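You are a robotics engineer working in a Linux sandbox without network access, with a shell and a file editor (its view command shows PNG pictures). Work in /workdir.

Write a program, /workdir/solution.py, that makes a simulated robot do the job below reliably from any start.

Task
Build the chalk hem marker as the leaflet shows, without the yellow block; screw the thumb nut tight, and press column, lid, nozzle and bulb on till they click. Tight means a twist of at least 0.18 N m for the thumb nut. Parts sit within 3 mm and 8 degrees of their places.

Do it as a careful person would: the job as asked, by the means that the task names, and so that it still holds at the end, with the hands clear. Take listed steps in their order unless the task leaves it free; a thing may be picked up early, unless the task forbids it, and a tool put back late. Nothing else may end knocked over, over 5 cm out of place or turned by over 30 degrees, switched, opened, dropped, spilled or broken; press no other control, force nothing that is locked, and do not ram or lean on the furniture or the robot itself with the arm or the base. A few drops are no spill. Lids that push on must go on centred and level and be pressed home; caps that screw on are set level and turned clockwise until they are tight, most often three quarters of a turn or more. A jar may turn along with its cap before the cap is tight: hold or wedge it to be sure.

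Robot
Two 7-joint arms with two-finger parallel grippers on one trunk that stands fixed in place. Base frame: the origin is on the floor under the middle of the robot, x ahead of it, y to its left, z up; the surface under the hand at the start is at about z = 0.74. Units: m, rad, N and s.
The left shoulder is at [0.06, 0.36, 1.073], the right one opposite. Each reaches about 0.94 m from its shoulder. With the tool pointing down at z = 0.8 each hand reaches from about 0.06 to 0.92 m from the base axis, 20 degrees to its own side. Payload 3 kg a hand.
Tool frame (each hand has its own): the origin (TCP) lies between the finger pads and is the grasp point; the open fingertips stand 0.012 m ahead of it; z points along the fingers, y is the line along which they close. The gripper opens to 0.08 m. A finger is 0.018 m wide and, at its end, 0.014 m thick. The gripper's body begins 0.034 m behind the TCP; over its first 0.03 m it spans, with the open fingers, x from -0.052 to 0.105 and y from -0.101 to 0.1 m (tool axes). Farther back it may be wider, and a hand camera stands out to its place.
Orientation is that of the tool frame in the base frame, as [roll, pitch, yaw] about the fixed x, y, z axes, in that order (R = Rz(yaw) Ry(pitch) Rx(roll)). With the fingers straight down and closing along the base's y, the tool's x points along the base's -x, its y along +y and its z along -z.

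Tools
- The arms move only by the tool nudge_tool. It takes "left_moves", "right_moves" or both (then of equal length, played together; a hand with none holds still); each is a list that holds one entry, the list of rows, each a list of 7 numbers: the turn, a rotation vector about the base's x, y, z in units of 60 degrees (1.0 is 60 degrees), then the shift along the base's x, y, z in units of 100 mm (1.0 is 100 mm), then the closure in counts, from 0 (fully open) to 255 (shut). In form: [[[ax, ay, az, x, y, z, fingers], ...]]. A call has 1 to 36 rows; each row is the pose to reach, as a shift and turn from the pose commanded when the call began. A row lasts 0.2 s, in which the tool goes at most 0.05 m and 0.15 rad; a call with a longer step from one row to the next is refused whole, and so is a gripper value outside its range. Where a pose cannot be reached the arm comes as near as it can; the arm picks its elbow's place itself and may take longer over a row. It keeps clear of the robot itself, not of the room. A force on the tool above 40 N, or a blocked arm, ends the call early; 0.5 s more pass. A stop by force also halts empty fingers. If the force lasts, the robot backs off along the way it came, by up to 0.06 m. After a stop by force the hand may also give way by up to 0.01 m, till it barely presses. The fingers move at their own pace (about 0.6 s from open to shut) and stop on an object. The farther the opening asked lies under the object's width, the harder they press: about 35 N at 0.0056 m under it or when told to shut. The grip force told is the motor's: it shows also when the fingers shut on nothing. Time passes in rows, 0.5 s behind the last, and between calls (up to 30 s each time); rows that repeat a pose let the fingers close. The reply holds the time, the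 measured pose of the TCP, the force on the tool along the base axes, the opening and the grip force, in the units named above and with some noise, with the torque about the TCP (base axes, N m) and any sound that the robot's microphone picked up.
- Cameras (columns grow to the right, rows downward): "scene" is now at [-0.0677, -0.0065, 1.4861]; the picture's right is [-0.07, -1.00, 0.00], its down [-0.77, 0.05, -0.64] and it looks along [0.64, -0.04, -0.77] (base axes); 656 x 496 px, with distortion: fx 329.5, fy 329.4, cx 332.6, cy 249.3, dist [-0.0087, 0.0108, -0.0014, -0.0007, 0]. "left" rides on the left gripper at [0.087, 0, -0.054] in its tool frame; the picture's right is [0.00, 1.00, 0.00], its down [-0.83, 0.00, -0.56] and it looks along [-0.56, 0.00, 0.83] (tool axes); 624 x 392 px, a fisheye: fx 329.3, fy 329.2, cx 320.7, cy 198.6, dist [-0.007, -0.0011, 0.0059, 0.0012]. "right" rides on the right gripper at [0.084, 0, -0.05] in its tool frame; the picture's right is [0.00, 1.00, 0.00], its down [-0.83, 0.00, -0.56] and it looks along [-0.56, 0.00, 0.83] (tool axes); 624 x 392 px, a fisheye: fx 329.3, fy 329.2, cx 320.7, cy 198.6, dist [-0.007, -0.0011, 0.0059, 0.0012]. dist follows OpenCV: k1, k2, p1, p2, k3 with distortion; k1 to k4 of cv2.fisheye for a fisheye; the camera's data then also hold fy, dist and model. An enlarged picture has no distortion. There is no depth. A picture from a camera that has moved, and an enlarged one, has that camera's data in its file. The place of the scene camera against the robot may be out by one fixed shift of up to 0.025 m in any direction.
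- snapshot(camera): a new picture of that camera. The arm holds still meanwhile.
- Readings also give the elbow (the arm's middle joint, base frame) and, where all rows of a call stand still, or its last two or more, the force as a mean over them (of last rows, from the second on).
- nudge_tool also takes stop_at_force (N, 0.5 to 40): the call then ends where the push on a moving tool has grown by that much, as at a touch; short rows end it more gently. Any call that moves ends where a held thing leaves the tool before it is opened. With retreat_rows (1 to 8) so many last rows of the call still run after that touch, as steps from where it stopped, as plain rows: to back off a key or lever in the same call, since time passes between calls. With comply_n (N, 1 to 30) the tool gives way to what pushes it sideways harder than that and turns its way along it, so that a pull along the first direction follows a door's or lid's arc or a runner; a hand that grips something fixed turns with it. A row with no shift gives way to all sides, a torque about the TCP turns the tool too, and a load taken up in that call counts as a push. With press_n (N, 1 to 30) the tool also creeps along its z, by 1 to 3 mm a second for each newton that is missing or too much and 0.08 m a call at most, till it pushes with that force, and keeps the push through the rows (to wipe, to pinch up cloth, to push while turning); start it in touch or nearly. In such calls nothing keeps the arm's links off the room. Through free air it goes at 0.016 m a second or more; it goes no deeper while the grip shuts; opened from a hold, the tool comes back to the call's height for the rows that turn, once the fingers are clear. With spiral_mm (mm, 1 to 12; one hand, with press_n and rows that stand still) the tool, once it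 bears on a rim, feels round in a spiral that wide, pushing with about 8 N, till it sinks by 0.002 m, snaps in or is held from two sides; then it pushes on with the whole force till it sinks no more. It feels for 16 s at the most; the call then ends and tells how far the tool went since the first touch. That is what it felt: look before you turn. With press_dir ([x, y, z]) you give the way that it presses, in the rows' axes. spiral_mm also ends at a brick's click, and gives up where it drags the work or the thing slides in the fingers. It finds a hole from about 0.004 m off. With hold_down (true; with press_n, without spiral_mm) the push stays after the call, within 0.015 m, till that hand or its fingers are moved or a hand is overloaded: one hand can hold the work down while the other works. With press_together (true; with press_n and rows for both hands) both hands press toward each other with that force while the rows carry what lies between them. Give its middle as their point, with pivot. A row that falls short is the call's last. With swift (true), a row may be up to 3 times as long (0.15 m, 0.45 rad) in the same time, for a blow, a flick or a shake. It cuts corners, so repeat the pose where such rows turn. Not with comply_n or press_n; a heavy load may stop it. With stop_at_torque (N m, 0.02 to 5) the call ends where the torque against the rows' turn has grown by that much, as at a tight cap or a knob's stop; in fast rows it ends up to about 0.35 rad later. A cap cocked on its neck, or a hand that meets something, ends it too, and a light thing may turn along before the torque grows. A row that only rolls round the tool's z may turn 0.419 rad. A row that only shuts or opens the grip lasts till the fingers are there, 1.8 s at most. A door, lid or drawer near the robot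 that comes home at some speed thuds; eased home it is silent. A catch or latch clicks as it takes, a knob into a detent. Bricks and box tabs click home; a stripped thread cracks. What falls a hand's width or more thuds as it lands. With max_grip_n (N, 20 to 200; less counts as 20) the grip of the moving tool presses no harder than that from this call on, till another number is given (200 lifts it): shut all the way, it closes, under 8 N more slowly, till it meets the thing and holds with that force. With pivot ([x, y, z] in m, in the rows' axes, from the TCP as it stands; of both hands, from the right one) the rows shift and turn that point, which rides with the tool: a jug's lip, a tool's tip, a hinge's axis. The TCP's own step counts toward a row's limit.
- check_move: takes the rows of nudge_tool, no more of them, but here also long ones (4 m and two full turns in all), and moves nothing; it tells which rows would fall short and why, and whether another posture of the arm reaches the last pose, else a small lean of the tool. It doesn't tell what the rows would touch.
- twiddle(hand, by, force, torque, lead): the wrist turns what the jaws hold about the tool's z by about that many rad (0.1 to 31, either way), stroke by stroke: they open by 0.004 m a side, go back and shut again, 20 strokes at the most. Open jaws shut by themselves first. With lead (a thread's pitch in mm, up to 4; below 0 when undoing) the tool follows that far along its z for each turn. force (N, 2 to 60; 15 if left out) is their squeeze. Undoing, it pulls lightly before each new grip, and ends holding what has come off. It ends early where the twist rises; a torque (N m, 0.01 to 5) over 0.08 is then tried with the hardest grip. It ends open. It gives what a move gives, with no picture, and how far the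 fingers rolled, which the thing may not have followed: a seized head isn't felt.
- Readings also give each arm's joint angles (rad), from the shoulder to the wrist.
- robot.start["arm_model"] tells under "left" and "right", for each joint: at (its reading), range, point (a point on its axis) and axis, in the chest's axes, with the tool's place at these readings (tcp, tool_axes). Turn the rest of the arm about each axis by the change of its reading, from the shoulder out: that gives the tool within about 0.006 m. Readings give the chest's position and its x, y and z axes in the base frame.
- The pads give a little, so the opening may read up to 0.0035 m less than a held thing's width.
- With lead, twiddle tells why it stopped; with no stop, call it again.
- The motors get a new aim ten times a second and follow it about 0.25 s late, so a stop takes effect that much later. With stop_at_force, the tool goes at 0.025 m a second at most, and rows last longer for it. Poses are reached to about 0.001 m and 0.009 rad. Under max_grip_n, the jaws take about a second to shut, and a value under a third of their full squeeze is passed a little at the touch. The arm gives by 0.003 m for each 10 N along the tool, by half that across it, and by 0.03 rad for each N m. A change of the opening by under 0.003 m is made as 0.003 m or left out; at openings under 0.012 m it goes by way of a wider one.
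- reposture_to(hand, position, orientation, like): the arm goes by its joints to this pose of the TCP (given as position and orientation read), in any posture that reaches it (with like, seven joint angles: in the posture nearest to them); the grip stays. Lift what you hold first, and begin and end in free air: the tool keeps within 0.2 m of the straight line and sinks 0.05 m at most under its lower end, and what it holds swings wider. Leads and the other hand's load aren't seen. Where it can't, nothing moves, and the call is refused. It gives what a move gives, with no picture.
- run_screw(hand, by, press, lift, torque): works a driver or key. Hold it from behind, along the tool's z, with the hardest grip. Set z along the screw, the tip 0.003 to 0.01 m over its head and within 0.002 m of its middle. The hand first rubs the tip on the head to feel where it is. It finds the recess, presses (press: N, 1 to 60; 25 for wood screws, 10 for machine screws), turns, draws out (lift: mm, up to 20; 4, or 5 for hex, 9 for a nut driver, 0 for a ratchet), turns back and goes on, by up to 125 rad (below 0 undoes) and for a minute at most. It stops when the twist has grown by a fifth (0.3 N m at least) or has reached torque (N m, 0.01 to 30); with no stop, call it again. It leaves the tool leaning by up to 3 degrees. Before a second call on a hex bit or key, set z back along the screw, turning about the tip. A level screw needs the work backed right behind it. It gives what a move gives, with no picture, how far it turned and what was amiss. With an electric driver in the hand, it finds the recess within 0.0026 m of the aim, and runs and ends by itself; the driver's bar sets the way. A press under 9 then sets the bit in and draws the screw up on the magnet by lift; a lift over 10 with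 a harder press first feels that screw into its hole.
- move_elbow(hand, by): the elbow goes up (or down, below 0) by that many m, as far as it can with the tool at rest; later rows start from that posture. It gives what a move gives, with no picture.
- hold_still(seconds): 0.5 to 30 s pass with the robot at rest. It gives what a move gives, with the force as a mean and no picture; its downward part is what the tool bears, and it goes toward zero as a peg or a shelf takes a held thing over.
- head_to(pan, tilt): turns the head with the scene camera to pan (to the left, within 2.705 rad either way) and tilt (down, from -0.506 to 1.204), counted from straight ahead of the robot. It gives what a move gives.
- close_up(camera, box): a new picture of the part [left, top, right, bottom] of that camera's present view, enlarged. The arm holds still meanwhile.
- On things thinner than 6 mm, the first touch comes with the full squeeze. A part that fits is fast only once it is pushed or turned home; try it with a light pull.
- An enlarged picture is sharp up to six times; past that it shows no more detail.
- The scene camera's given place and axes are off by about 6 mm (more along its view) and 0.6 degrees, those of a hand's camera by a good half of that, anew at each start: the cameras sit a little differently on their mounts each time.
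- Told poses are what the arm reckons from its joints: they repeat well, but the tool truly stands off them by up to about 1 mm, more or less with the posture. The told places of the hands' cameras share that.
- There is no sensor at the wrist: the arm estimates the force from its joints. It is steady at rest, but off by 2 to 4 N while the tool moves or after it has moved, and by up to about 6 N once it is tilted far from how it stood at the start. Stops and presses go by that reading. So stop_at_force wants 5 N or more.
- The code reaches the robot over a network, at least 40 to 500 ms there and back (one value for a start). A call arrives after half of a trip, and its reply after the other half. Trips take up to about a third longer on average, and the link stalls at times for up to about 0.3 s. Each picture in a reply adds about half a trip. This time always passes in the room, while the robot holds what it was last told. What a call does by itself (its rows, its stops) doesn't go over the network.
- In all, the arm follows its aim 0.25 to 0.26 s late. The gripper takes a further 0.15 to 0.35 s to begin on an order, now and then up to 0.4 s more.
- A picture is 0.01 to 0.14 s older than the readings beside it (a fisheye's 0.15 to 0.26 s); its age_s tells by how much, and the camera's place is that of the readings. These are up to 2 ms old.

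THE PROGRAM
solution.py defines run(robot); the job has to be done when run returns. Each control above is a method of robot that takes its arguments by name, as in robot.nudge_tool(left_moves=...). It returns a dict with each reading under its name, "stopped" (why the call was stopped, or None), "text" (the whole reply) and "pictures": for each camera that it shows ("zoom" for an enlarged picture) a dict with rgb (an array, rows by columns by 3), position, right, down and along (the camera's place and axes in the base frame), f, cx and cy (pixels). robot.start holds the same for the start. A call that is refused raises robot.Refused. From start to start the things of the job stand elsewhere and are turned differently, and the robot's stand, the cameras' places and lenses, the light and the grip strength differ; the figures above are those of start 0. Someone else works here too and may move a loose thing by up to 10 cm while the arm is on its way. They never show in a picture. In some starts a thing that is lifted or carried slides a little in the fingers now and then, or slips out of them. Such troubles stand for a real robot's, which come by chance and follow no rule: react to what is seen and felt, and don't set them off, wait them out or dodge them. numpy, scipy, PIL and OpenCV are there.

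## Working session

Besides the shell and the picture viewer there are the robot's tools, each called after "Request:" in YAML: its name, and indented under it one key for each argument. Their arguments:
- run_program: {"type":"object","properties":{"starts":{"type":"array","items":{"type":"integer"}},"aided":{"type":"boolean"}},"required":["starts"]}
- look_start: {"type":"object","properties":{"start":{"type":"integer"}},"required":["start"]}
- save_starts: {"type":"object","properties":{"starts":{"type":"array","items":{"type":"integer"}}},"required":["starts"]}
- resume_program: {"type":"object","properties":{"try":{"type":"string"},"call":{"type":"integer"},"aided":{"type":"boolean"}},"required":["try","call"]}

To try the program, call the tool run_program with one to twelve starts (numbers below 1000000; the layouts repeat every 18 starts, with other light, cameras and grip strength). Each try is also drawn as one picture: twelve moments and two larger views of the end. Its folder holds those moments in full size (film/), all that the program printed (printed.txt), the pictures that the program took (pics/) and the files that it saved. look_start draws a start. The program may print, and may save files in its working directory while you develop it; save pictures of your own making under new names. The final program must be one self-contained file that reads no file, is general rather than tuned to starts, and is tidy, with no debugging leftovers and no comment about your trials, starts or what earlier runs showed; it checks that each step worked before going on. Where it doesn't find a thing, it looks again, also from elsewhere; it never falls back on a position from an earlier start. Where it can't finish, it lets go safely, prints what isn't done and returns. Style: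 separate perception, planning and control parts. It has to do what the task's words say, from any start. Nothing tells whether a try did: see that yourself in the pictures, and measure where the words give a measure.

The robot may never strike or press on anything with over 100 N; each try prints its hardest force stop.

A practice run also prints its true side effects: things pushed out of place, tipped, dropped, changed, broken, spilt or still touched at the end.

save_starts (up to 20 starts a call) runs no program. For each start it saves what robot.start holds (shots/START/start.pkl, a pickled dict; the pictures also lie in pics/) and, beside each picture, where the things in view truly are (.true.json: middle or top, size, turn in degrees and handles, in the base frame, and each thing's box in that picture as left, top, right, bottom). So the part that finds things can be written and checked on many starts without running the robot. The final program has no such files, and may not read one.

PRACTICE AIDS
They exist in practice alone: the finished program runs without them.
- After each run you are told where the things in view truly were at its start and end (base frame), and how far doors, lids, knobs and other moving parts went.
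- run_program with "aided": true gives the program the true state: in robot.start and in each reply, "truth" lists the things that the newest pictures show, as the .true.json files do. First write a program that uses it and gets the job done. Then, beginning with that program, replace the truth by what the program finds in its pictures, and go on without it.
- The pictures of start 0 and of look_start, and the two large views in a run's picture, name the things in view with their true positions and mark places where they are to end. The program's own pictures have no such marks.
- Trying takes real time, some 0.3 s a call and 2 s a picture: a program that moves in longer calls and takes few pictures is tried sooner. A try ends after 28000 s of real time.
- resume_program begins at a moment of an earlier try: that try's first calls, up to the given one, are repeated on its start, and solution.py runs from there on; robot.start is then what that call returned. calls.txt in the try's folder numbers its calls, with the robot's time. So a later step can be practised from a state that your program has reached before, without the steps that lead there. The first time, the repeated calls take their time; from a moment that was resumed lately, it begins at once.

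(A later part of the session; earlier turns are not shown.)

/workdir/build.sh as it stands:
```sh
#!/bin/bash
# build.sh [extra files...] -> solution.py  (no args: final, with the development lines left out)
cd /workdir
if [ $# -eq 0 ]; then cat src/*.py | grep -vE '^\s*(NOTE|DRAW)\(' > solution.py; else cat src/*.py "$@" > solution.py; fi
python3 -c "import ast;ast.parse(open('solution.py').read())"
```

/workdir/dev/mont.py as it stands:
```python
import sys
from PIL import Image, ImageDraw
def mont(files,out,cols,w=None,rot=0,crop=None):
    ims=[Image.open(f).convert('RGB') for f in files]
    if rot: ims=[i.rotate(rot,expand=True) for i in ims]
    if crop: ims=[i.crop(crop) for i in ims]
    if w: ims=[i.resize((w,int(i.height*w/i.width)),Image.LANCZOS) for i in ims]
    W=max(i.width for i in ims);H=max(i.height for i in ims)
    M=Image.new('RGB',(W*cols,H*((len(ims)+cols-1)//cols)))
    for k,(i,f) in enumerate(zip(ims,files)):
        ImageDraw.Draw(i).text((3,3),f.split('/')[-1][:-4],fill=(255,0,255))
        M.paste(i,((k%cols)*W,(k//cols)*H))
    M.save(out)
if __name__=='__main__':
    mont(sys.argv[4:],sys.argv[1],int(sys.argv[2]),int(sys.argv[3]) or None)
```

```bash
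cd /workdir; p=runs/025_start103/pics; python3 dev/mont.py /tmp/a.png 4 330 $p/398_zoom.png $p/401_zoom.png $p/404_zoom.png $p/416_zoom.png $p/419_zoom.png $p/422_zoom.png $p/437_zoom.png $p/440_zoom.png; sed -n 140,470p src/35_find.py
```

```text
    @property
    def middle(self):
        return carry(self.pose, SHAPES[self.name].middle)


def rate(name, pose, view, others=()):
    """How well a picture bears out a part at a pose, from 0 to 1: by its edges, and by its colours."""
    shape = SHAPES[name]
    size = view.pixel_size(carry(pose, shape.middle))
    matches = Matches(shape, pose, view, others, max(3.0, 0.6 * MM / size))
    eye = view.camera[:3, 3]
    pick = np.flatnonzero((np.sum(shape.point_normals * unit(carry(inverse(pose), eye) - shape.points), 1) > 0.2)
                          & (shape.point_colours > 0))
    pick = pick[::len(pick) // 150 + 1]
    points = carry(pose, shape.points[pick] + 0.3 * MM * shape.point_normals[pick])
    pixels = view.project(points)
    seen = view.inside(pixels) & ~hidden(eye, points, [(shape, pose), *others, *view.hand_bodies])
    if matches.count < 15 or seen.sum() < 0.15 * len(pick):
        return 0.0
    inside = view.sample(pixels[seen][None]) / view.grey
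    fill = colour_likeness(inside)[0, np.arange(seen.sum()), shape.point_colours[pick[seen]]].mean()
    line = matches.line
    beside = line.pixels + line.normals * max(2.5, 1.5 * MM / size)
    beside_points = eye + view.rays(beside) * (size * view.f + 0.25)
    free = line.rim & ~hidden(eye, beside_points, [(shape, pose), *others, *view.hand_bodies])
    spill = 0.0
    if free.any() and MAIN_COLOUR[name] != "cream":
        outside = view.sample(beside[free][None]) / view.grey
        brighter = outside.max(2) / np.median(inside.max(2)).clip(0.05)
        no_shadow = ramp(brighter, 1.6, 1.2) if MAIN_COLOUR[name] == "black" else 1
        spill = np.mean(colour_likeness(outside)[..., COLOURS.index(MAIN_COLOUR[name])] * no_shadow)
    return float(matches.support(pose, max(1.0, 0.2 * MM / size)).mean() * np.sqrt(fill) * (1 - spill))


EDGE_WAYS = 8       # the directions that the coarse search tells apart


def edge_ways(line):
    """The direction across each point of an outline, as an index to the edge maps."""
    return np.round(np.arctan2(line.normals[:, 1], line.normals[:, 0]) * EDGE_WAYS / np.pi).astype(int) % EDGE_WAYS


def edge_maps(image):
    """For each direction, how much each pixel lies on an edge across it; and each pixel's steepest slope."""
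    dx, dy = (cv2.Sobel(image, -1, k, 1 - k, scale=0.125) for k in (1, 0))
    angles = np.linspace(0, np.pi, EDGE_WAYS, endpoint=False, dtype=np.float32)
    slopes = [np.linalg.norm(dx * np.cos(angle) + dy * np.sin(angle), axis=2) for angle in angles]
    strongest = np.max(slopes, 0)
    weight = strongest / (strongest + 0.04) * (strongest > 0.012)
    return [cv2.GaussianBlur((slope / (strongest + 1e-6)) ** 4 * weight, (0, 0), 0.9) for slope in slopes], strongest


def look_up(maps, channels, rows, columns):
    return maps[channels, np.clip(rows, 0, maps.shape[1] - 1), np.clip(columns, 0, maps.shape[2] - 1)]


class Finder:
    """Looks for loose parts in one view: colour suggests places, templates poses, and fits decide."""

    CELL = 1.2 * MM     # the size of a pixel in the coarse search
    SLIDE = 14          # how many of them a template slides each way

    def __init__(self, view, world, focus):
        self.view, self.world = view, world
        self.known = world.screens()
        self.zoom = min(view.pixel_size(focus) / self.CELL, 1.0)
        image = cv2.resize(view.image, None, fx=self.zoom, fy=self.zoom, interpolation=cv2.INTER_AREA)
        self.open, self.rim = self._open_ground(image.shape[:2])
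        edges, strongest = edge_maps(cv2.morphologyEx(image, cv2.MORPH_OPEN, np.ones((3, 3))) / view.grey)
        self.maps = np.concatenate([edges, colour_likeness(image / view.grey).transpose(2, 0, 1)])
        self.busy = cv2.dilate(((strongest > 0.04) & self.open).astype(np.uint8), np.ones((7, 7)))

    def _open_ground(self, size):
        """The pixels that show the table or a deck and nothing else that is known, and those of the board's rim."""
        mask = np.zeros(size, np.uint8)
        rows, columns = np.indices(mask.shape)
        ground = carry(inverse(self.world.board),
                       self.view.at_height(np.dstack([columns, rows]) / self.zoom, self.world.board[2, 3]))
        mask[(ground[..., 0] > -0.195) & (ground[..., 0] < 0.5) & (np.abs(ground[..., 1]) < 0.56)] = 1
        decks = [name for name in DECKS if "carriage" in self.world.poses]
        for shape, pose in self.world.bodies(decks) + self.view.hand_bodies:
            corners = carry(pose, shape.triangles)
            ahead = (carry(inverse(self.view.camera), corners)[..., 2] > 0.01).all(1)
            for triangle in (self.view.project(corners[ahead]) * self.zoom).round().astype(np.int32):
                cv2.fillConvexPoly(mask, triangle, 0)
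        rim = np.abs((np.abs(ground[..., :2]) - BOARD_HALF).max(-1) - 0.002) < 0.006
        return cv2.erode(mask, np.ones((5, 5))) > 0, cv2.dilate(rim.astype(np.uint8), np.ones((3, 3))) > 0

    def seeds(self, name, count):
        """Pixels about which the part's colour gathers."""
        shape, colour = SHAPES[name], COLOURS.index(MAIN_COLOUR[name])
        like = self.maps[EDGE_WAYS + colour] * self.open
        if MAIN_COLOUR[name] == "cream":
            like = like * self.busy * ~self.rim
        like = cv2.morphologyEx(like, cv2.MORPH_OPEN, np.ones((3, 3)))
        spread = np.clip(0.4 * shape.radius / self.CELL, 4, 14)
        mass = cv2.GaussianBlur(like, (0, 0), spread)
        return peaks_of(mass, 2 * int(2.2 * spread) + 1, count, 0.1)[:, ::-1] / self.zoom

    def guesses(self, name, pixel):
        """Resting poses that put the part's colour at a pixel; at the board's edge also tipped over it."""
        shape, world = SHAPES[name], self.world
        tinted = shape.points[shape.point_colours == COLOURS.index(MAIN_COLOUR[name])].mean(0)
        for rotation in attitudes(name):
            height = (rotation @ tinted)[2] - (shape.corners @ rotation[2]).min()
            spot = self.view.at_height(pixel, world.board[2, 3] + height)
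            tips = [np.eye(3)]
            if abs(world.off_board(spot)) < 0.7 * shape.radius + 5 * MM:
                local = carry(inverse(world.board), spot)[:2]
                axis = (np.abs(local) - BOARD_HALF).argmax()
                hinge = np.cross(Z, world.board[:3, axis] * np.sign(local[axis]))
                most = np.arcsin(min(BOARD_THICKNESS / shape.radius, 0.5))
                tips += [turn(angle * hinge) for angle in np.arange(most, 6 * DEG, -14 * DEG)]
            for tip in tips:
                yield frame(spot - tip @ rotation @ tinted, tip @ rotation)
            for top, half in world.decks():
                spot = self.view.at_height(pixel, top[2, 3] + height)
                if np.all(np.abs(carry(inverse(top), spot)[:2]) < half):
                    yield frame(spot - rotation @ tinted, rotation)

    def grounded(self, name, pose):
        """The pose moved along the line of sight to where the part rests best, and how well it does."""
        ray = carry(pose, SHAPES[name].middle) - self.view.camera[:3, 3]
        lowest = carry(pose, SHAPES[name].corners)[:, 2].min() - self.world.board[2, 3]
        levels = np.r_[0, np.linspace(-BOARD_THICKNESS, 0, 4)[:-1],
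                       [top[2, 3] - self.world.board[2, 3] for top, _ in self.world.decks()]]
        poses = [shifted(pose, (level - lowest) * ray / min(ray[2], -0.02)) for level in levels]
        poises = poise(name, poses, self.world)
        best = (poises - 0.5 * np.abs(levels - lowest)).argmax()
        return poses[best], poises[best]

    def on_ray(self, pose, point, pixel):
        """The pose slid level till one of its points shows at a pixel."""
        now = carry(pose, point)
        return shifted(pose, self.view.at_height(pixel, now[2]) - now)

    def cells(self, pixels):
        return np.moveaxis(((pixels + 0.5) * self.zoom - 0.5).round().astype(int), -1, 0)

    def shoved(self, shape, pose, yaws, stride=1):
        """For each turn of a large thing on the board, the pose at which its outline lies best on edges, best first.

        It is slid by up to 30 strides of a cell each way.
        """
        maps = np.array([cv2.dilate(edges, np.ones((stride, stride))) for edges in self.maps[:EDGE_WAYS]])
        steps = np.arange(-30, 31) * stride * self.CELL
        shifts, found = np.array([(x, y, 0) for x in steps for y in steps]), [(0, pose)]
        for yaw in yaws:
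            start = turned(pose, turn(yaw * DEG * Z), carry(pose, shape.middle))
            line = outline(shape, start, self.view, count=70)
            if len(line.points):
                columns, rows = self.cells(self.view.project(carry(start, line.points)[:, None] + shifts))
                scores = look_up(maps, edge_ways(line)[:, None], rows, columns).mean(0)
                found.append((scores.max(), shifted(start, shifts[scores.argmax()])))
        return [pose for _, pose in sorted(found, key=lambda entry: -entry[0])]

    def slid(self, name, pose, slide):
        """The best score of the part's template near a pose, and the pose where it has it."""
        shape, view = SHAPES[name], self.view
        line = outline(shape, pose, view, count=45)
        front = (shape.point_normals @ unit(carry(inverse(pose), view.camera[:3, 3])) > 0.2) & (shape.point_colours > 0)
        pick = np.flatnonzero(front)[::front.sum() // 30 + 1]
        if len(line.pixels) < 12:
            return 0.0, pose
        channels = np.r_[edge_ways(line), EDGE_WAYS + shape.point_colours[pick]]
        columns, rows = self.cells(np.r_[line.pixels, view.project(carry(pose, shape.points[pick]))])
        shifts = np.arange(-slide, slide + 1)
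        values = look_up(self.maps, channels[:, None, None], (rows[:, None] + shifts)[..., None],
                         (columns[:, None] + shifts)[:, None])
        weights = np.where(line.rim, 1.0, 0.5)
        scores = np.tensordot(weights / weights.sum(), values[:len(weights)], 1) * (0.2 + values[len(weights):].mean(0))
        row, column = np.unravel_index(scores.argmax(), scores.shape)
        pixel = view.project(carry(pose, shape.middle)) + shifts[[column, row]] / self.zoom
        return scores[row, column], self.on_ray(pose, shape.middle, pixel)

    def sighting(self, name, pixel):
        """The best Sighting of a part near a pixel."""
        shape, ranked = SHAPES[name], []
        slide = self.SLIDE + int(0.2 * shape.radius / self.CELL)
        for pose in self.guesses(name, pixel):
            score, pose = self.slid(name, pose, slide)
            ranked.append((score * usual(name, pose), pose))
        ranked = sorted(ranked, key=lambda entry: -entry[0])[:30]
        ranked = [(score, *self.grounded(name, pose)) for score, pose in ranked]
        ranked.sort(key=lambda entry: -entry[0] * entry[2])
        tried, found = [], []
        for score, pose, _ in ranked:
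            if len(tried) == 6 or (tried and score < 0.6 * ranked[0][0]):
                break
            if sum(angle_between(pose[:3, 2], other[:3, 2]) < 35 * DEG for other in tried) < (3 if found else 1):
                tried.append(pose)
                found.append(self.fitted(name, pose))
        return max(found, key=lambda sighting: sighting.worth)

    def fitted(self, name, pose):
        pose = fit_resting(name, pose, [self.view], self.world)
        score = rate(name, pose, self.view, self.known) * usual(name, pose) * poise(name, [pose], self.world)[0]
        return Sighting(name, pose, score, score * outline(SHAPES[name], pose, self.view, self.known).length ** 0.2)

    def again(self, name, pose):
        """The Sighting of a part that is thought to be near a pose."""
        return self.fitted(name, self.slid(name, pose, 8)[1])

    def search(self, names):
        """The best Sightings of the parts, no two in one place."""
        found = []
        for name in names:
            rivals = sum(MAIN_COLOUR[name] == MAIN_COLOUR[other] for other in SYMMETRY if other not in self.world.poses)
            found += [self.sighting(name, pixel) for pixel in self.seeds(name, rivals + 2)]
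        chosen = {}
        for sighting in sorted(found, key=lambda s: -s.score):
            if sighting.name not in chosen and sighting.score > SIGHTED and not any(
                    overlap(sighting, other) for other in chosen.values()):
                chosen[sighting.name] = sighting
        return chosen


SIGHTED, SURE = 0.35, 0.65      # scores from which a part counts as seen, and as seen well


def find_parts(view, world, names, focus):
    """Adds those of the parts that a view shows to the world: the large ones first, as they hide others."""
    sightings = {}
    large = [[name] for name in ("base", "column", "carriage") if name in names]
    for group in large + [[name for name in names if [name] not in large]]:
        for name, sighting in (Finder(view, world, focus).search(group) if group else {}).items():
            world.poses[name], sightings[name] = sighting.pose, sighting
            inside = world.off_board(sighting.middle) < -SHAPES[name].radius
            plain = (inside and sighting.score > SURE and sighting.pose[2, 2] > 0.99
                     and lying_flat(name, sighting.pose, world) is not None)
            (world.doubtful.discard if plain else world.doubtful.add)(name)
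    return sightings


def locate(name, view, world):
    """The Sighting of a part in a view of its last known place, or None."""
    finder = Finder(view, world.without([name]), world.middle(name))
    best = finder.again(name, world.poses[name])
    for other in finder.search([name]).values():
        if other.worth > best.worth * (1 if name in world.doubtful else 1.15):
            best = other
    return best if best.score > SIGHTED else None


def fit_freely(name, pose, view, world):
    """The Sighting of a part near a pose, with no thought of how it rests."""
    others, slack = world.screens([name]), [5 * MM] * 3 + [10 * DEG] * 3
    fits = [fit_pose(SHAPES[name], pose, [view], slack, others, reach) for reach in (2 * MM, 6 * MM)]
    score, pose = max(((rate(name, fit.pose, view, others), fit.pose) for fit in fits), key=lambda entry: entry[0])
    return Sighting(name, pose, score, score)


@functools.lru_cache(None)
def lookalikes(name):
    """Quarter turns of a part, in its own frame, after which it fills much the same room though it lies otherwise."""
    shape, found = SHAPES[name], [np.eye(4)]
    tree = cKDTree(shape.points)
    for rotation in Rotation.create_group("O").as_matrix():
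        motion = turned(np.eye(4), rotation, shape.points.mean(0))
        if np.mean(tree.query(carry(motion, shape.points))[0] < 5 * MM) > 0.75 \
                and all(apart(name, motion, other) > 3 * MM for other in found):
            found.append(motion)
    return found


def fit_in_both(name, guesses, views, world):
    """The Sightings of a part in two views, from the guess or its lookalike that suits both best."""
    def pair_from(pose):
        return [fit_freely(name, pose, view, world) for view in views]

    def merit(pair):
        return sum(sighting.score for sighting in pair)

    best = max(map(pair_from, guesses), key=merit)
    if merit(best) < 1.6:
        start = max(best, key=lambda sighting: sighting.score).pose
        rivals = [pair_from(start @ motion) for motion in lookalikes(name)]
        rivals = [pair_from(max(pair, key=lambda sighting: sighting.score).pose) for pair in rivals]
        best = max([best] + rivals, key=lambda pair: merit(pair) + 0.1 * (pair is best))
    return best


def at_depth_of(pose, known, point, view):
    """A fitted pose, moved along the line of sight till one of its points is as far off as in a known pose.

    A picture tells depth only by size, and that far less well than the place across it.
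    """
    ray = unit(carry(pose, point) - view.camera[:3, 3])
    return shifted(pose, ray * (ray @ (carry(known, point) - carry(pose, point))))


def anchored(pose, known, point, view, sideways=0.16):
    """Like at_depth_of, where the height is known; the known place counts by the weight sideways."""
    ray, miss = unit(carry(pose, point) - view.camera[:3, 3]), carry(known, point) - carry(pose, point)
    weighted = ray * (sideways, sideways, 1)
    step = ray * (weighted @ miss) / (weighted @ ray + 0.1)
    return shifted(pose, np.r_[step[:2], miss[2]])


def as_before(name, known, sighting, view, world):
    """A part's known pose made finer by a Sighting of it, or None if the view shows it to lie otherwise."""
    for fit in (sighting, fit_freely(name, known, view, world)):
        steady = at_depth_of(fit.pose, known, SHAPES[name].middle, view)
        close = apart(name, steady, known) < 5 * MM and apart(name, fit.pose, known) < 0.012
        if close and fit.score > 0.85 * sighting.score:
            return steady
    return None


def settled(name, pose):
    """The pose tipped into the nearest attitude in which the part can rest on a level top."""
    ups = np.array([rotation[2] for rotation in attitudes(name)]) @ spins(SYMMETRY[name])[:, :3, :3]
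    ups = np.concatenate([ups, ups * (1, 1, -1)] if name in TWO_WAY_UP else [ups]).reshape(-1, 3)
    up = ups[(ups @ pose[2, :3]).argmax()]
    return turned(pose, swing(pose[:3, :3] @ up, Z), carry(pose, SHAPES[name].middle))


def lying_flat(name, pose, world):
    """The pose in which a part lies flat on the board or on the table, if it is close to this one; else None."""
    shape = SHAPES[name]
    rest = world.rested(shape, settled(name, pose))
    close = angle_between(rest[:3, 2], pose[:3, 2]) < 4 * DEG and abs((rest - pose)[2, 3]) < 3.5 * MM
    return rest if close and poise(name, [rest], world)[0] > 0.95 else None


def fit_held(shape, hold, view, others, wobble):
    """Fits a part between the fingers, where it may have slid or swung. Gives a Fit in the tool's frame.

    wobble is how far it may lean against the pads.
    """
    tool = view.tool
```

View /tmp/a.png

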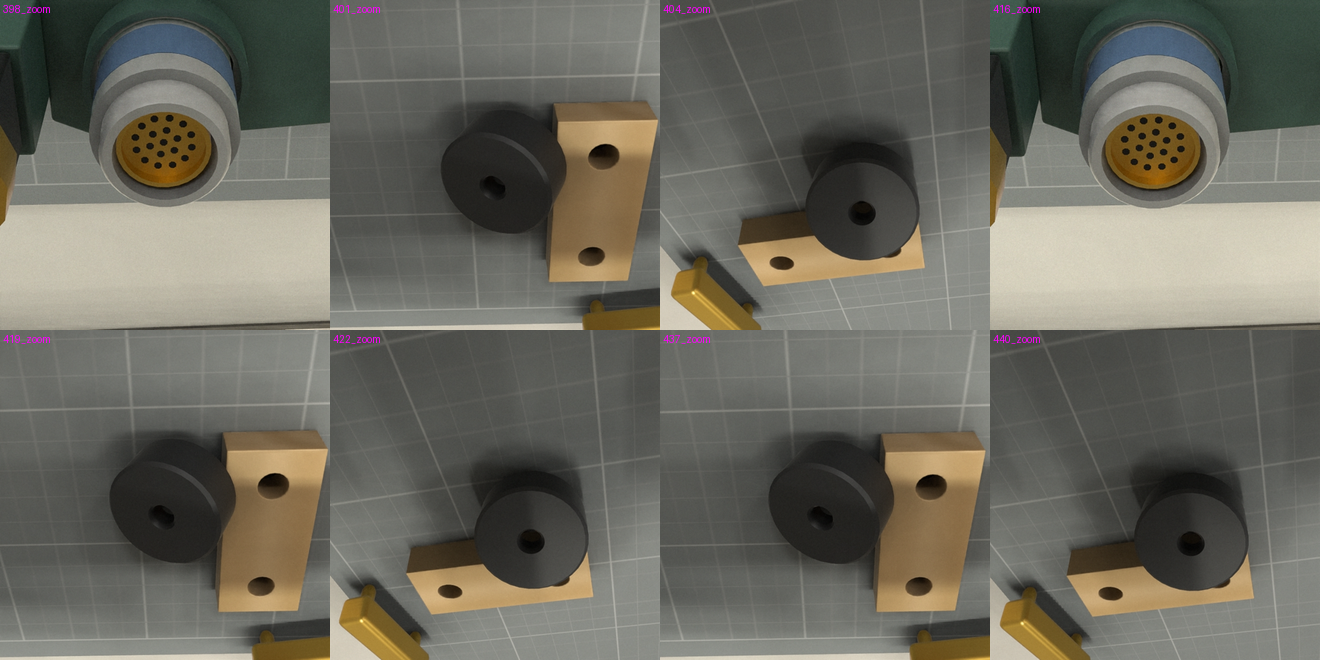

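```bash
cd /workdir; awk '{print $1,$2,$4}' runs/025_start105/calls.txt | sed -n 270,400p | awk '{printf "%s:%d:%s ",$1,$2,substr($3,1,1)}'; echo; ls runs/025_start105/pics | grep png | sed -n 85,125p | tr '\n' ' '; cat src/28_steps.py
```

```text
270:604:n 271:604:c 272:604:c 273:606:n 274:608:n 275:609:n 276:611:n 277:628:n 278:630:n 279:632:n 280:634:n 281:636:n 282:637:c 283:637:c 284:639:n 285:641:n 286:642:n 287:644:n 288:661:n 289:663:n 290:665:n 291:667:n 292:669:n 293:670:c 294:670:c 295:671:n 296:674:n 297:675:n 298:677:n 299:694:n 300:695:n 301:701:n 302:704:n 303:709:n 304:710:n 305:713:n 306:718:n 307:719:n 308:719:c 309:720:c 310:720:c 311:721:c 312:721:c 313:722:c 314:722:c 315:732:n 316:732:c 317:734:n 318:737:n 319:739:n 320:740:n 321:746:n 322:749:n 323:749:c 324:750:c 325:751:n 326:753:n 327:755:n 328:757:n 329:774:n 330:775:n 331:777:n 332:779:n 333:782:n 334:782:c 335:782:c 336:784:n 337:786:n 338:788:n 339:789:n 340:806:n 341:808:n 342:810:n 343:812:n 344:814:n 345:815:c 346:815:c 347:817:n 348:819:n 349:821:n 350:822:n 351:839:n 352:841:n 353:843:n 354:845:n 355:847:n 356:847:c 357:848:c 358:850:n 359:851:n 360:853:n 361:855:n 362:872:n 363:873:n 364:880:n 365:882:n 366:887:n 367:889:n 368:891:n 369:895:n 370:895:c 371:896:c 372:896:c 373:897:c 374:897:c 375:897:c 376:898:c 377:910:n 378:910:c 379:911:n 380:915:n 381:916:n 382:918:n 383:924:n 384:926:m 385:928:n 386:928:c 387:929:c 388:931:n 389:933:n 390:934:n 391:936:n 392:953:n 393:954:n 394:956:m 395:958:n 396:960:n 397:962:n 398:963:c 399:963:c 400:965:n 
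361_zoom.png 363_zoom.png 371_zoom.png 372_zoom.png 383_zoom.png 384_zoom.png 394_zoom.png 395_zoom.png 406_zoom.png 407_zoom.png 421_zoom.png 422_zoom.png 423_zoom.png 424_zoom.png 425_zoom.png 426_zoom.png 427_zoom.png 429_zoom.png 438_zoom.png 439_zoom.png 450_zoom.png 451_zoom.png 462_zoom.png 463_zoom.png 473_zoom.png 474_zoom.png 488_zoom.png 489_zoom.png 490_zoom.png 491_zoom.png 492_zoom.png 493_zoom.png 494_zoom.png 496_zoom.png 504_zoom.png 505_zoom.png 515_zoom.png 516_zoom.png 526_zoom.png 527_zoom.png 538_zoom.png ROUND = 24      # the symmetry that stands for a round thing


@dataclass
class Pinch:
    """Two faces by which the pads may take a part (lengths in mm)."""
    width: float
    low: float              # the stretch of the part's height that they cover
    high: float
    breadth: float = 0      # half their breadth; 0 on a round part
    spin: float = 0         # the pads close along the part's y, turned so many degrees about its z
    tip: float = 0          # and tipped by so many toward its z


@dataclass
class Step:
    """One step of the leaflet (lengths in mm)."""
    name: str
    on: str                 # the part that takes it
    place: tuple            # its origin in that part's frame
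    entry: float            # how far over its place it first meets what guides it
    symmetry: int           # how many turns about its axis leave it alike
    pinches: list
    drops: tuple = (0,)     # how far it may slide down its guide once it is let go; the first is preferred
    fixing: str = "rests"   # or "clicks", or "screws"
    righting: float = 20    # let go with this lean (degrees), it settles on its foot

    @property
    def play(self):
        """By how much (m) the part may fall short when it has gone in as far as it goes freely."""
        return {"rests": 2.5, "clicks": 5, "screws": 8.5}[self.fixing] * MM


def square(width, low, high):
    return [Pinch(width, low, high, width / 2, spin) for spin in (0, 90)]


STEPS = [
    Step("column", "base", (*BASE_PEG, 14), 14, 4, square(14, 70, 101)[:1], fixing="clicks", righting=0),
    Step("blue block", "column", (0, 0, 18), 107, 4, square(26, 0, 28)[:1], drops=(48,)),
    Step("red block", "column", (0, 0, 46), 79, 4, square(26, 0, 14)[:1], drops=(34,)),
    Step("carriage", "column", (0, 0, 60), 65, 1, square(28, 12, 30), drops=(4,), righting=10),
    Step("sleeve", "column", (0, 0, 90), 35, 4, square(24, 0, 22)[:1]),
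    Step("nut", "column", (0, 0, 112), 13, ROUND, [Pinch(29.5, 0, 11)], fixing="screws", righting=30),
    Step("jar", "carriage", (*CUP, 5), 10, ROUND, [Pinch(32, 12, 34)], righting=10),
    Step("sieve", "jar", (0, 0, 26), 16, ROUND, [Pinch(19.6, 1, 13)], drops=(13,), righting=30),
    Step("lid", "jar", (0, 0, 34), 8, ROUND, [Pinch(34.4, 0, 14)], fixing="clicks", righting=30),
    Step("nozzle", "carriage", (*NOZZLE_PEG, 5), 10, 1,
         square(18, 16, 49) + [Pinch(49, 15.5, 33.5, 9, spin, 90) for spin in (0, 90)], fixing="clicks", righting=5),
    Step("pipe", "carriage", (-44, -16, 46), 8, 2, [Pinch(12, 10, 18, 10, 90), Pinch(54, 10, 18, 4)],
         drops=(0, 3), righting=0),
    Step("bulb", "carriage", (*BULB_PEG, 5), 10, ROUND,
         [Pinch(38, 30, 41), Pinch(39.5, 31, 40, tip=25), Pinch(39.5, 31, 40, tip=-25), Pinch(56, 24, 32, 4, tip=90)],
         fixing="clicks", righting=0),
]
STEP_OF = {step.name: step for step in STEPS}
SYMMETRY = {"base": 1, "yellow block": 4, **{step.name: step.symmetry for step in STEPS}}
SOFT = ("bulb",)
TWO_WAY_UP = ("blue block", "red block", "yellow block", "sleeve", "nut")
MAIN_COLOUR = {name: COLOURS[np.bincount(SHAPES[name].point_colours)[1:].argmax() + 1] for name in SYMMETRY}
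MAIN_COLOUR["jar"] = "blue"


def spins(symmetry):
    """The poses about z that leave a part of this symmetry alike."""
    return np.array([frame(rotation=turn(2 * np.pi * k / symmetry * Z)) for k in range(symmetry)])


def nearest_spin(pose, symmetry, like):
    """The same part, with its frame spun to agree best with another frame."""
    local = pose[:3, :3].T @ like[:3, :3]
    angle = np.arctan2(local[1, 0] - local[0, 1], local[0, 0] + local[1, 1])
    if symmetry != ROUND:
        angle = np.round(angle * symmetry / (2 * np.pi)) * 2 * np.pi / symmetry
    return pose @ frame(rotation=turn(angle * Z))


def seat_of(step, world):
    """Where a step's part belongs, going by the parts that take it."""
    seat = world.poses[step.on] @ frame(np.array(step.place) * MM)
    if step.name == "pipe":
        ends = [carry(world.poses[name], (0, 0, SHAPES[name].corners[:, 2].max())) for name in ("lid", "nozzle")]
        middle = np.mean(ends, 0)
        rotation = swing(seat[:3, 1], unit(ends[0] - ends[1])) @ seat[:3, :3]
        return frame(middle - step.entry * MM * rotation[:, 2], rotation)
    return seat


def guide_spots(step, world):
    """For each part that takes a step's part, points round the top of its peg or mouth."""
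    seat = seat_of(step, world)
    top = carry(seat, step.entry * MM * Z)
    spots = {}
    for name in ("lid", "nozzle") if step.name == "pipe" else (step.on,):
        points = carry(world.poses[name], SHAPES[name].corners)
        points = points[np.abs(points[:, 2] - top[2]) < 2.5 * MM]
        spots[name] = points[np.linalg.norm(points - top, axis=1) < (0.04 if step.name == "pipe" else 0.021)]
    return spots


def ways_up(name, pose):
    """A part's pose, and that pose turned over if the part is alike both ways up."""
    return [pose] + [pose @ turned(np.eye(4), turn(np.pi * X), SHAPES[name].middle)] * (name in TWO_WAY_UP)


def alike(name, pose, like):
    """The pose of the same lying part that is nearest to another, going by the part's symmetry."""
    return nearest_spin(max(ways_up(name, pose), key=lambda way: way[:3, 2] @ like[:3, 2]), SYMMETRY[name], like)


def apart(name, first, second):
    """How far any point of a part is from itself at another pose."""
    corners = SHAPES[name].corners
    return np.linalg.norm(carry(alike(name, first, second), corners) - carry(second, corners), axis=1).max()


def midway(name, first, second):
    second, middle = alike(name, second, first), SHAPES[name].middle
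    rotation = turn(turn_vector(second[:3, :3] @ first[:3, :3].T) / 2) @ first[:3, :3]
    return frame((carry(first, middle) + carry(second, middle)) / 2 - rotation @ middle, rotation)
```

View /workdir/runs/025_start105/film.png

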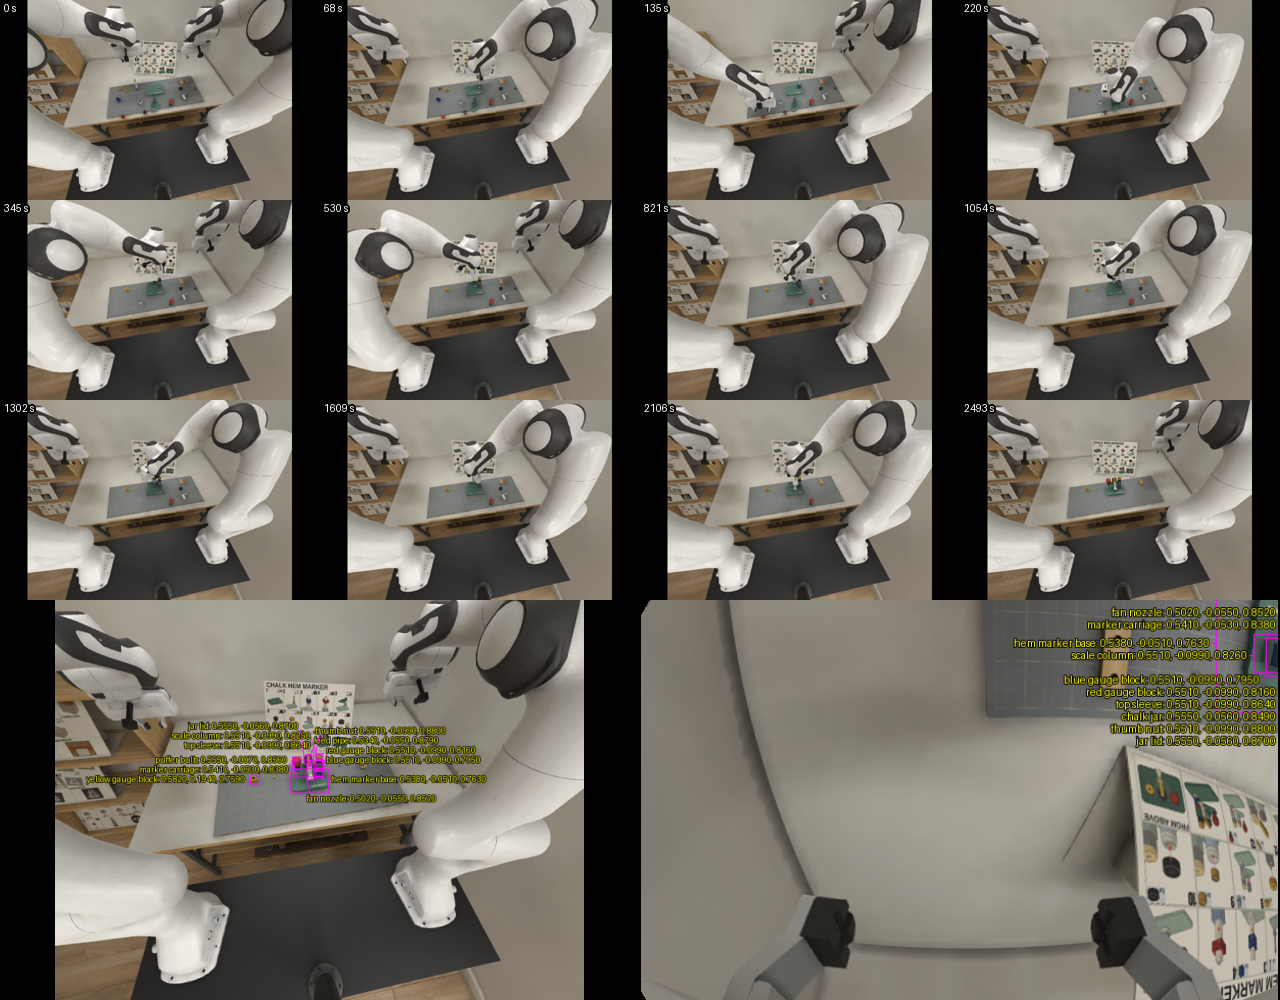

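```bash
cd /workdir; p=runs/025_start105/pics; ls $p | grep png | sed -n 4,30p | tr '\n' ' '; python3 dev/mont.py /tmp/a.png 4 330 $p/371_zoom.png $p/372_zoom.png $p/383_zoom.png $p/384_zoom.png $p/438_zoom.png $p/439_zoom.png $p/504_zoom.png $p/505_zoom.png; sed -n 470,570p src/35_find.py
```

```text
004_zoom.png 005_zoom.png 006_zoom.png 007_zoom.png 008_zoom.png 009_zoom.png 010_zoom.png 011_zoom.png 014_zoom.png 015_zoom.png 016_zoom.png 017_zoom.png 021_zoom.png 022_zoom.png 024_zoom.png 025_zoom.png 028_zoom.png 037_zoom.png 038_zoom.png 048_zoom.png 052_zoom.png 062_zoom.png 063_zoom.png 071_zoom.png 075_zoom.png 079_zoom.png 083_zoom.png     tool = view.tool
    slack = [2 * MM, 0.7 * MM, 1.5 * MM, wobble, 5 * DEG, wobble]
    down = -tool[2, :3] * (1, 0, 1)
    slips = [(down * drop + aside * X, swung) for drop in (0, 5, 10, 16, 22) for aside in (0, -5, 5)
             for swung in (0, -14, 14) if drop <= 5 or not aside]
    starts = [(tool @ frame(slide * MM, turn(swung * DEG * Y)) @ hold, 0.005 * (np.linalg.norm(slide) + abs(swung)))
              for slide, swung in slips]
    starts.sort(key=lambda start: start[1])
    best = fit_from_starts(shape, starts, view, slack, others, enough=0.72, axes=tool[:3, :3],
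                           pivot=carry(inverse(hold), PAD_MIDDLE * Z))
    steady = at_depth_of(best.pose, tool @ hold, np.zeros(3), view)
    slid = np.linalg.norm((steady - best.pose)[:3, 3]) > 2 * MM
    return replace(best, pose=inverse(tool) @ (best.pose if slid else steady))


def pushed(pose, view, steps):
    """Starts for fitting a thing that may have been pushed by some of these steps (mm) along the board."""
    ahead = unit(np.cross(Z, view.camera[:3, 0]))
    shifts = [sign * step * way for step in steps for way in (ahead, np.cross(Z, ahead)) for sign in (1, -1)]
    return [(shifted(pose, shift * MM), 0.01 * np.linalg.norm(shift)) for shift in [0 * Z] + shifts]


def fit_built(name, pose, spot, view, others):
    """Fits a part of the marker, which keeps its height but may have been pushed; it is exact at the given spot."""
    point = carry(inverse(pose), spot)
    spin = 0.01 * DEG if SYMMETRY[name] == ROUND else 2 * DEG
    slack = [2 * MM, 2 * MM, 1.2 * MM, 0.6 * DEG, 0.6 * DEG, spin]
    fit = fit_from_starts(SHAPES[name], pushed(pose, view, (2.5, 5)), view, slack, others, 2 * MM, pivot=point)
    found = anchored(fit.pose, pose, point, view)
    return replace(fit, pose=turned(found, swing(found[:3, 2], Z), carry(found, point)))


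MARKER_SEEN = 0.45      # the support from which such a fit is believed


def fit_marker(view, world):
    """Fits all that is built as one thing that may have been pushed and turned. Gives a Fit of the base."""
    base, finder = world.poses["base"], Finder(view, world, world.middle("base"))
    whole = Shape.joined([(SHAPES[name], inverse(base) @ world.poses[name]) for name in world.built])
    slack = [5 * MM, 5 * MM, 0.5 * MM, 0.2 * DEG, 0.2 * DEG, 6 * DEG]

    def starts():
        yield base, 0
        yield finder.shoved(whole, base, range(-24, 25, 2))[0], 0.02
        for rough in finder.shoved(whole, base, range(-180, 180, 4), 3)[:6]:
            yield finder.shoved(whole, rough, range(-6, 7, 2))[0], 0.08 + 0.02 * abs(short_roll(base, rough))

    return fit_from_starts(whole, starts(), view, slack, world.screens(world.built), 5 * MM, 0.85)


def fit_on_guide(step, seat, view, others):
    """The best Sighting of a part at any height along its guide."""
    slack = [2 * MM, 2 * MM, 2 * MM, 3 * DEG, 3 * DEG, 0.01 * DEG if step.symmetry == ROUND else 3 * DEG]
    poses = [fit_pose(SHAPES[step.name], shifted(seat, height * MM * Z), [view], slack, others, 3 * MM).pose
             for height in np.arange(0, step.entry + 3, 4)]
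    score, pose = max(((rate(step.name, pose, view, others), pose) for pose in poses), key=lambda entry: entry[0])
    return Sighting(step.name, pose, score, score)


def calibrate_mount(views):
    """Where a hand's camera truly sits, from views of the open pads in the tool's frame. Gives a Fit of the mount."""
    told = views[0].mount
    fits = [fit_pose(OPEN_PADS, frame(depth * MM * told[:3, 2]), views, [0.006] * 6, reach=5 * MM,
                     prior=np.eye(4), pivot=told[:3, 3]) for depth in (-12, -6, 0, 6, 12)]
    best = max(fits, key=lambda fit: fit.support)
    return Fit(inverse(best.pose) @ told, best.support)


def overlap(first, second):
    """Whether two Sightings claim the same room."""
    a, b = (carry(s.pose, SHAPES[s.name].points[::3]) for s in (first, second))
    return max(np.mean(cKDTree(p).query(q)[0] < 4 * MM) for p, q in ((a, b), (b, a))) > 0.25


def usual(name, pose):
    """A little less than 1 for a pose in which such a part is seldom found."""
    if name in ("nozzle", "bulb"):
        return 1.0 if abs(pose[2, 2]) < 0.5 or pose[2, 2] > 0.97 else 0.85
    return 1.0 if pose[2, 2] > 0.75 else 0.85


def poise(name, poses, world):
    """How well a part would rest at each pose, from 0.4 to 1: on the ground, and with its weight held."""
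    shape, poses = SHAPES[name], np.array(poses)
    points = shape.probes @ poses[:, :3, :3].transpose(0, 2, 1)
    distances = world.over_ground(points + poses[:, None, :3, 3])
    gaps = distances.min(1)
    touching = distances < np.maximum(gaps, 0)[:, None] + 1.5 * MM
    arms = (points - (poses[:, :3, :3] @ shape.points.mean(0))[:, None])[..., :2] @ disc(1, 8).T
    overhang = -np.where(touching[..., None], arms, -1).max(1).min(1)
    return (1 - 0.4 * ramp(np.abs(gaps), 1 * MM, 6 * MM)) * (1 - 0.3 * ramp(overhang, 1.5 * MM, 6 * MM))


def fit_resting(name, pose, views, world):
    """Fits a loose part near a pose; away from the board's edge it keeps close to that pose's lean."""
    shape = SHAPES[name]
    at_edge = abs(world.off_board(carry(pose, shape.middle))) < shape.radius
    tip = 8 * DEG if at_edge else 2 * DEG
    slack = [5 * MM, 5 * MM, 1.5 * MM if at_edge else 0.8 * MM, tip, tip, 12 * DEG]
    return fit_pose(shape, pose, views, slack, world.screens([name]), 2 * MM + 0.06 * shape.radius).pose
```

View /tmp/a.png

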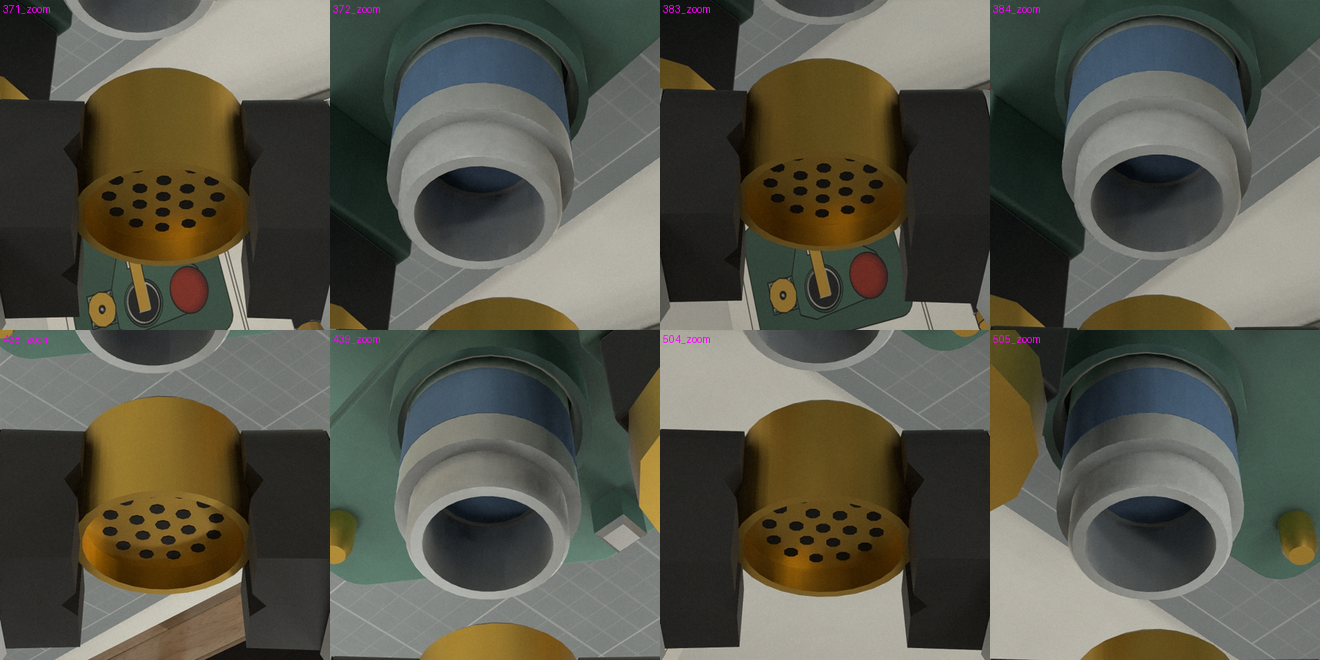

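```bash
cd /workdir; echo "_CAP=720" > dev/cap.py; ./build.sh dev/tail.py dev/cap.py; uptime; ps aux --sort=-%cpu | head -4 | cut -c1-150
```

```text
 04:05:10 up 14:15,  0 users,  load average: 0.01, 0.04, 0.00
USER       PID %CPU %MEM    VSZ   RSS TTY      STAT START   TIME COMMAND
root         1  0.3  0.3  67148 15108 ?        S<Ll Dec26   2:51 /process_api --firecracker-init --addr 0.0.0.0:2024 --max-ws-buffer-size 32768 --bloc
root     11042  0.1  0.0      0     0 ?        I    03:56   0:00 [kdamond.0]
```

Request:
run_program:
  starts: [105,103]
  aided: true

```text
start 105: the program ran to its end; ended at 595 s after 271 calls; force stops 1, the hardest at 40 N; side effects: none; picture: runs/026_start105/film.png
truly, at the start (base frame, m): hem marker base middle [0.54, -0.049, 0.763], turned -88.0 degrees; blue gauge block middle [0.478, 0.262, 0.763], turned 135.0 degrees; red gauge block middle [0.32, 0.222, 0.752], turned -176.0 degrees; marker carriage middle [0.374, -0.037, 0.764], turned -14.0 degrees; top sleeve middle [0.326, 0.053, 0.757], turned 138.0 degrees; chalk jar middle [0.413, 0.079, 0.77], turned -24.0 degrees; chalk sieve middle [0.495, -0.421, 0.755], turned 137.0 degrees; feed pipe middle [0.588, -0.367, 0.759], turned 87.0 degrees; scale column middle [0.585, 0.103, 0.811], turned -88.0 degrees; thumb nut middle [0.607, 0.258, 0.754], turned 143.0 degrees; jar lid middle [0.516, -0.291, 0.756], turned 162.0 degrees; fan nozzle middle [0.413, -0.301, 0.76], turned 93.0 degrees; puffer bulb middle [0.377, -0.169, 0.766], turned -152.0 degrees; yellow gauge block middle [0.582, 0.193, 0.759], turned -78.0 degrees; hem marker work board middle [0.5, -0.05, 0.75], turned -88.0 degrees; hem marker leaflet middle [0.848,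 -0.099, 0.873], turned -105.0 degrees
truly, at the end (base frame, m): hem marker base middle [0.571, 0.044, 0.763], turned -82.0 degrees; blue gauge block middle [0.59, -0.002, 0.795], turned 8.0 degrees; red gauge block middle [0.589, -0.002, 0.816], turned -82.0 degrees; marker carriage middle [0.572, 0.042, 0.837], turned -82.0 degrees; top sleeve middle [0.59, -0.002, 0.864], turned 97.0 degrees; chalk jar middle [0.418, 0.108, 0.77], turned -23.0 degrees; chalk sieve middle [0.504, -0.391, 0.755], turned 137.0 degrees; feed pipe middle [0.597, -0.336, 0.759], turned 88.0 degrees; scale column middle [0.59, -0.002, 0.826], turned -82.0 degrees; thumb nut middle [0.59, -0.002, 0.885], turned -25.0 degrees; jar lid middle [0.524, -0.26, 0.756], turned 163.0 degrees; fan nozzle middle [0.421, -0.272, 0.76], turned 93.0 degrees; puffer bulb middle [0.384, -0.141, 0.766], turned -147.0 degrees; yellow gauge block middle [0.586, 0.224, 0.759], turned -78.0 degrees
Looking again: the fingers did not close on the nut.
Looking again: the nut is not between the fingers.
Looking again: the nut is not between the fingers.
Looking again: the nut is not between the fingers.
Looking again: the nut is not between the fingers.
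Giving up: the nut is not between the fingers.
Not done; not fitted: nut, jar, sieve, lid, nozzle, pipe, bulb.
real 1236 s, cpu 111 s

start 103: the program crashed; ended at 726 s after 356 calls; force stops 0; side effects: hem bulb is still touched; picture: runs/026_start103/film.png
truly, at the start (base frame, m): hem marker base middle [0.69, 0.117, 0.763], turned -88.0 degrees; blue gauge block middle [0.724, 0.478, 0.763], turned 79.0 degrees; red gauge block middle [0.508, 0.385, 0.756], turned -61.0 degrees; marker carriage middle [0.554, 0.107, 0.764], turned -164.0 degrees; top sleeve middle [0.535, 0.2, 0.76], turned 16.0 degrees; chalk jar middle [0.8, 0.05, 0.77], turned 42.0 degrees; chalk sieve middle [0.518, -0.222, 0.755], turned 58.0 degrees; feed pipe middle [0.802, -0.123, 0.759], turned -171.0 degrees; scale column middle [0.736, 0.268, 0.811], turned -88.0 degrees; thumb nut middle [0.59, 0.324, 0.754], turned -147.0 degrees; jar lid middle [0.751, -0.202, 0.756], turned -165.0 degrees; fan nozzle middle [0.6, -0.173, 0.76], turned 133.0 degrees; puffer bulb middle [0.609, -0.061, 0.766], turned -105.0 degrees; hem marker work board middle [0.65, 0.116, 0.75], turned -88.0 degrees; yellow gauge block middle [0.734, 0.358, 0.759], turned -78.0 degrees
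truly, at the end (base frame, m): hem marker base middle [0.69, 0.114, 0.763], turned -88.0 degrees; blue gauge block middle [0.703, 0.066, 0.795], turned -90.0 degrees; red gauge block middle [0.703, 0.067, 0.816], turned -178.0 degrees; marker carriage middle [0.692, 0.112, 0.838], turned -89.0 degrees; top sleeve middle [0.703, 0.066, 0.864], turned -88.0 degrees; chalk jar middle [0.707, 0.11, 0.849], turned -64.0 degrees; chalk sieve middle [0.707, 0.111, 0.86], turned 125.0 degrees; feed pipe middle [0.687, 0.11, 0.879], turned -89.0 degrees; scale column middle [0.703, 0.066, 0.826], turned -178.0 degrees; thumb nut middle [0.703, 0.066, 0.88], turned 94.0 degrees; jar lid middle [0.707, 0.11, 0.87], turned -134.0 degrees; fan nozzle middle [0.653, 0.109, 0.853], turned -89.0 degrees; puffer bulb middle [0.618, -0.03, 0.826], turned -154.0 degrees; hem marker work board middle [0.651, 0.116, 0.75], turned -89.0 degrees; yellow gauge block middle [0.734, 0.358, 0.759], turned -79.0 degrees; hem marker leaflet middle [0.985, 0.179, 0.873], turned -87.0 degrees
er.fit(arm, step, transfer)
    ~~~~~~~~~~~~~~~~^^^^^^^^^^^^^^^^^^^^^
  File "solution.py", line 2672, in fit
    if self.insert(arm, step, tool_at(0), drop):
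       ~~~~~~~~~~~^^^^^^^^^^^^^^^^^^^^^^^^^^^^^
  File "solution.py", line 2711, in insert
    arm.creep(shifted(arm.aim, ((drop or -4 * MM) - height()) * Z), TOUCH, 2 * MM)
    ~~~~~~~~~^^^^^^^^^^^^^^^^^^^^^^^^^^^^^^^^^^^^^^^^^^^^^^^^^^^^^^^^^^^^^^^^^^^^^
  File "solution.py", line 2139, in creep
    return bool(self.follow(straight(self.aim, goal, step), settle, stop_at_force=force)["stopped"])
                ~~~~~~~~~~~^^^^^^^^^^^^^^^^^^^^^^^^^^^^^^^^^^^^^^^^^^^^^^^^^^^^^^^^^^^^^
  File "solution.py", line 2117, in follow
    reply = self.link.call("nudge_tool", **{f"{self.hand}_moves": [self.rows(batch)]}, **options)
  File "solution.py", line 2031, in call
    reply = getattr(self.robot, name)(**arguments)
  File "solution.py", line 2951, in g
    if r.get('clock',0)>_CAP: raise SystemError('time cap')
                              ^^^^^^^^^^^^^^^^^^^^^^^^^^^^^
SystemError: time cap

During handling of the above exception, another exception occurred:

Traceback (most recent call last):
  File "solution.py", line 2960, in run
    try: _run(rec)
         ~~~~^^^^^
  File "solution.py", line 2935, in run
    job.wind_up()
    ~~~~~~~~~~~^^
  File "solution.py", line 2915, in wind_up
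    chore()
    ~~~~~^^
  File "solution.py", line 2643, in put_back
    self.set_down(arm, *self.taken)
    ~~~~~~~~~~~~~^^^^^^^^^^^^^^^^^^
  File "solution.py", line 2631, in set_down
    self.rig.go(arm, shifted(tool, 0.03 * Z))
    ~~~~~~~~~~~^^^^^^^^^^^^^^^^^^^^^^^^^^^^^^
  File "solution.py", line 2208, in go
    self.travel(arm, goal, SETTLE)
    ~~~~~~~~~~~^^^^^^^^^^^^^^^^^^^
  File "solution.py", line 2230, in travel
    if arm.follow(rows, settle)["stopped"]:
       ~~~~~~~~~~^^^^^^^^^^^^^^
  File "solution.py", line 2117, in follow
    reply = self.link.call("nudge_tool", **{f"{self.hand}_moves": [self.rows(batch)]}, **options)
  File "solution.py", line 2031, in call
    reply = getattr(self.robot, name)(**arguments)
  File "solution.py", line 2951, in g
    if r.get('clock',0)>_CAP: raise SystemError('time cap')
                              ^^^^^^^^^^^^^^^^^^^^^^^^^^^^^
SystemError: time cap
```

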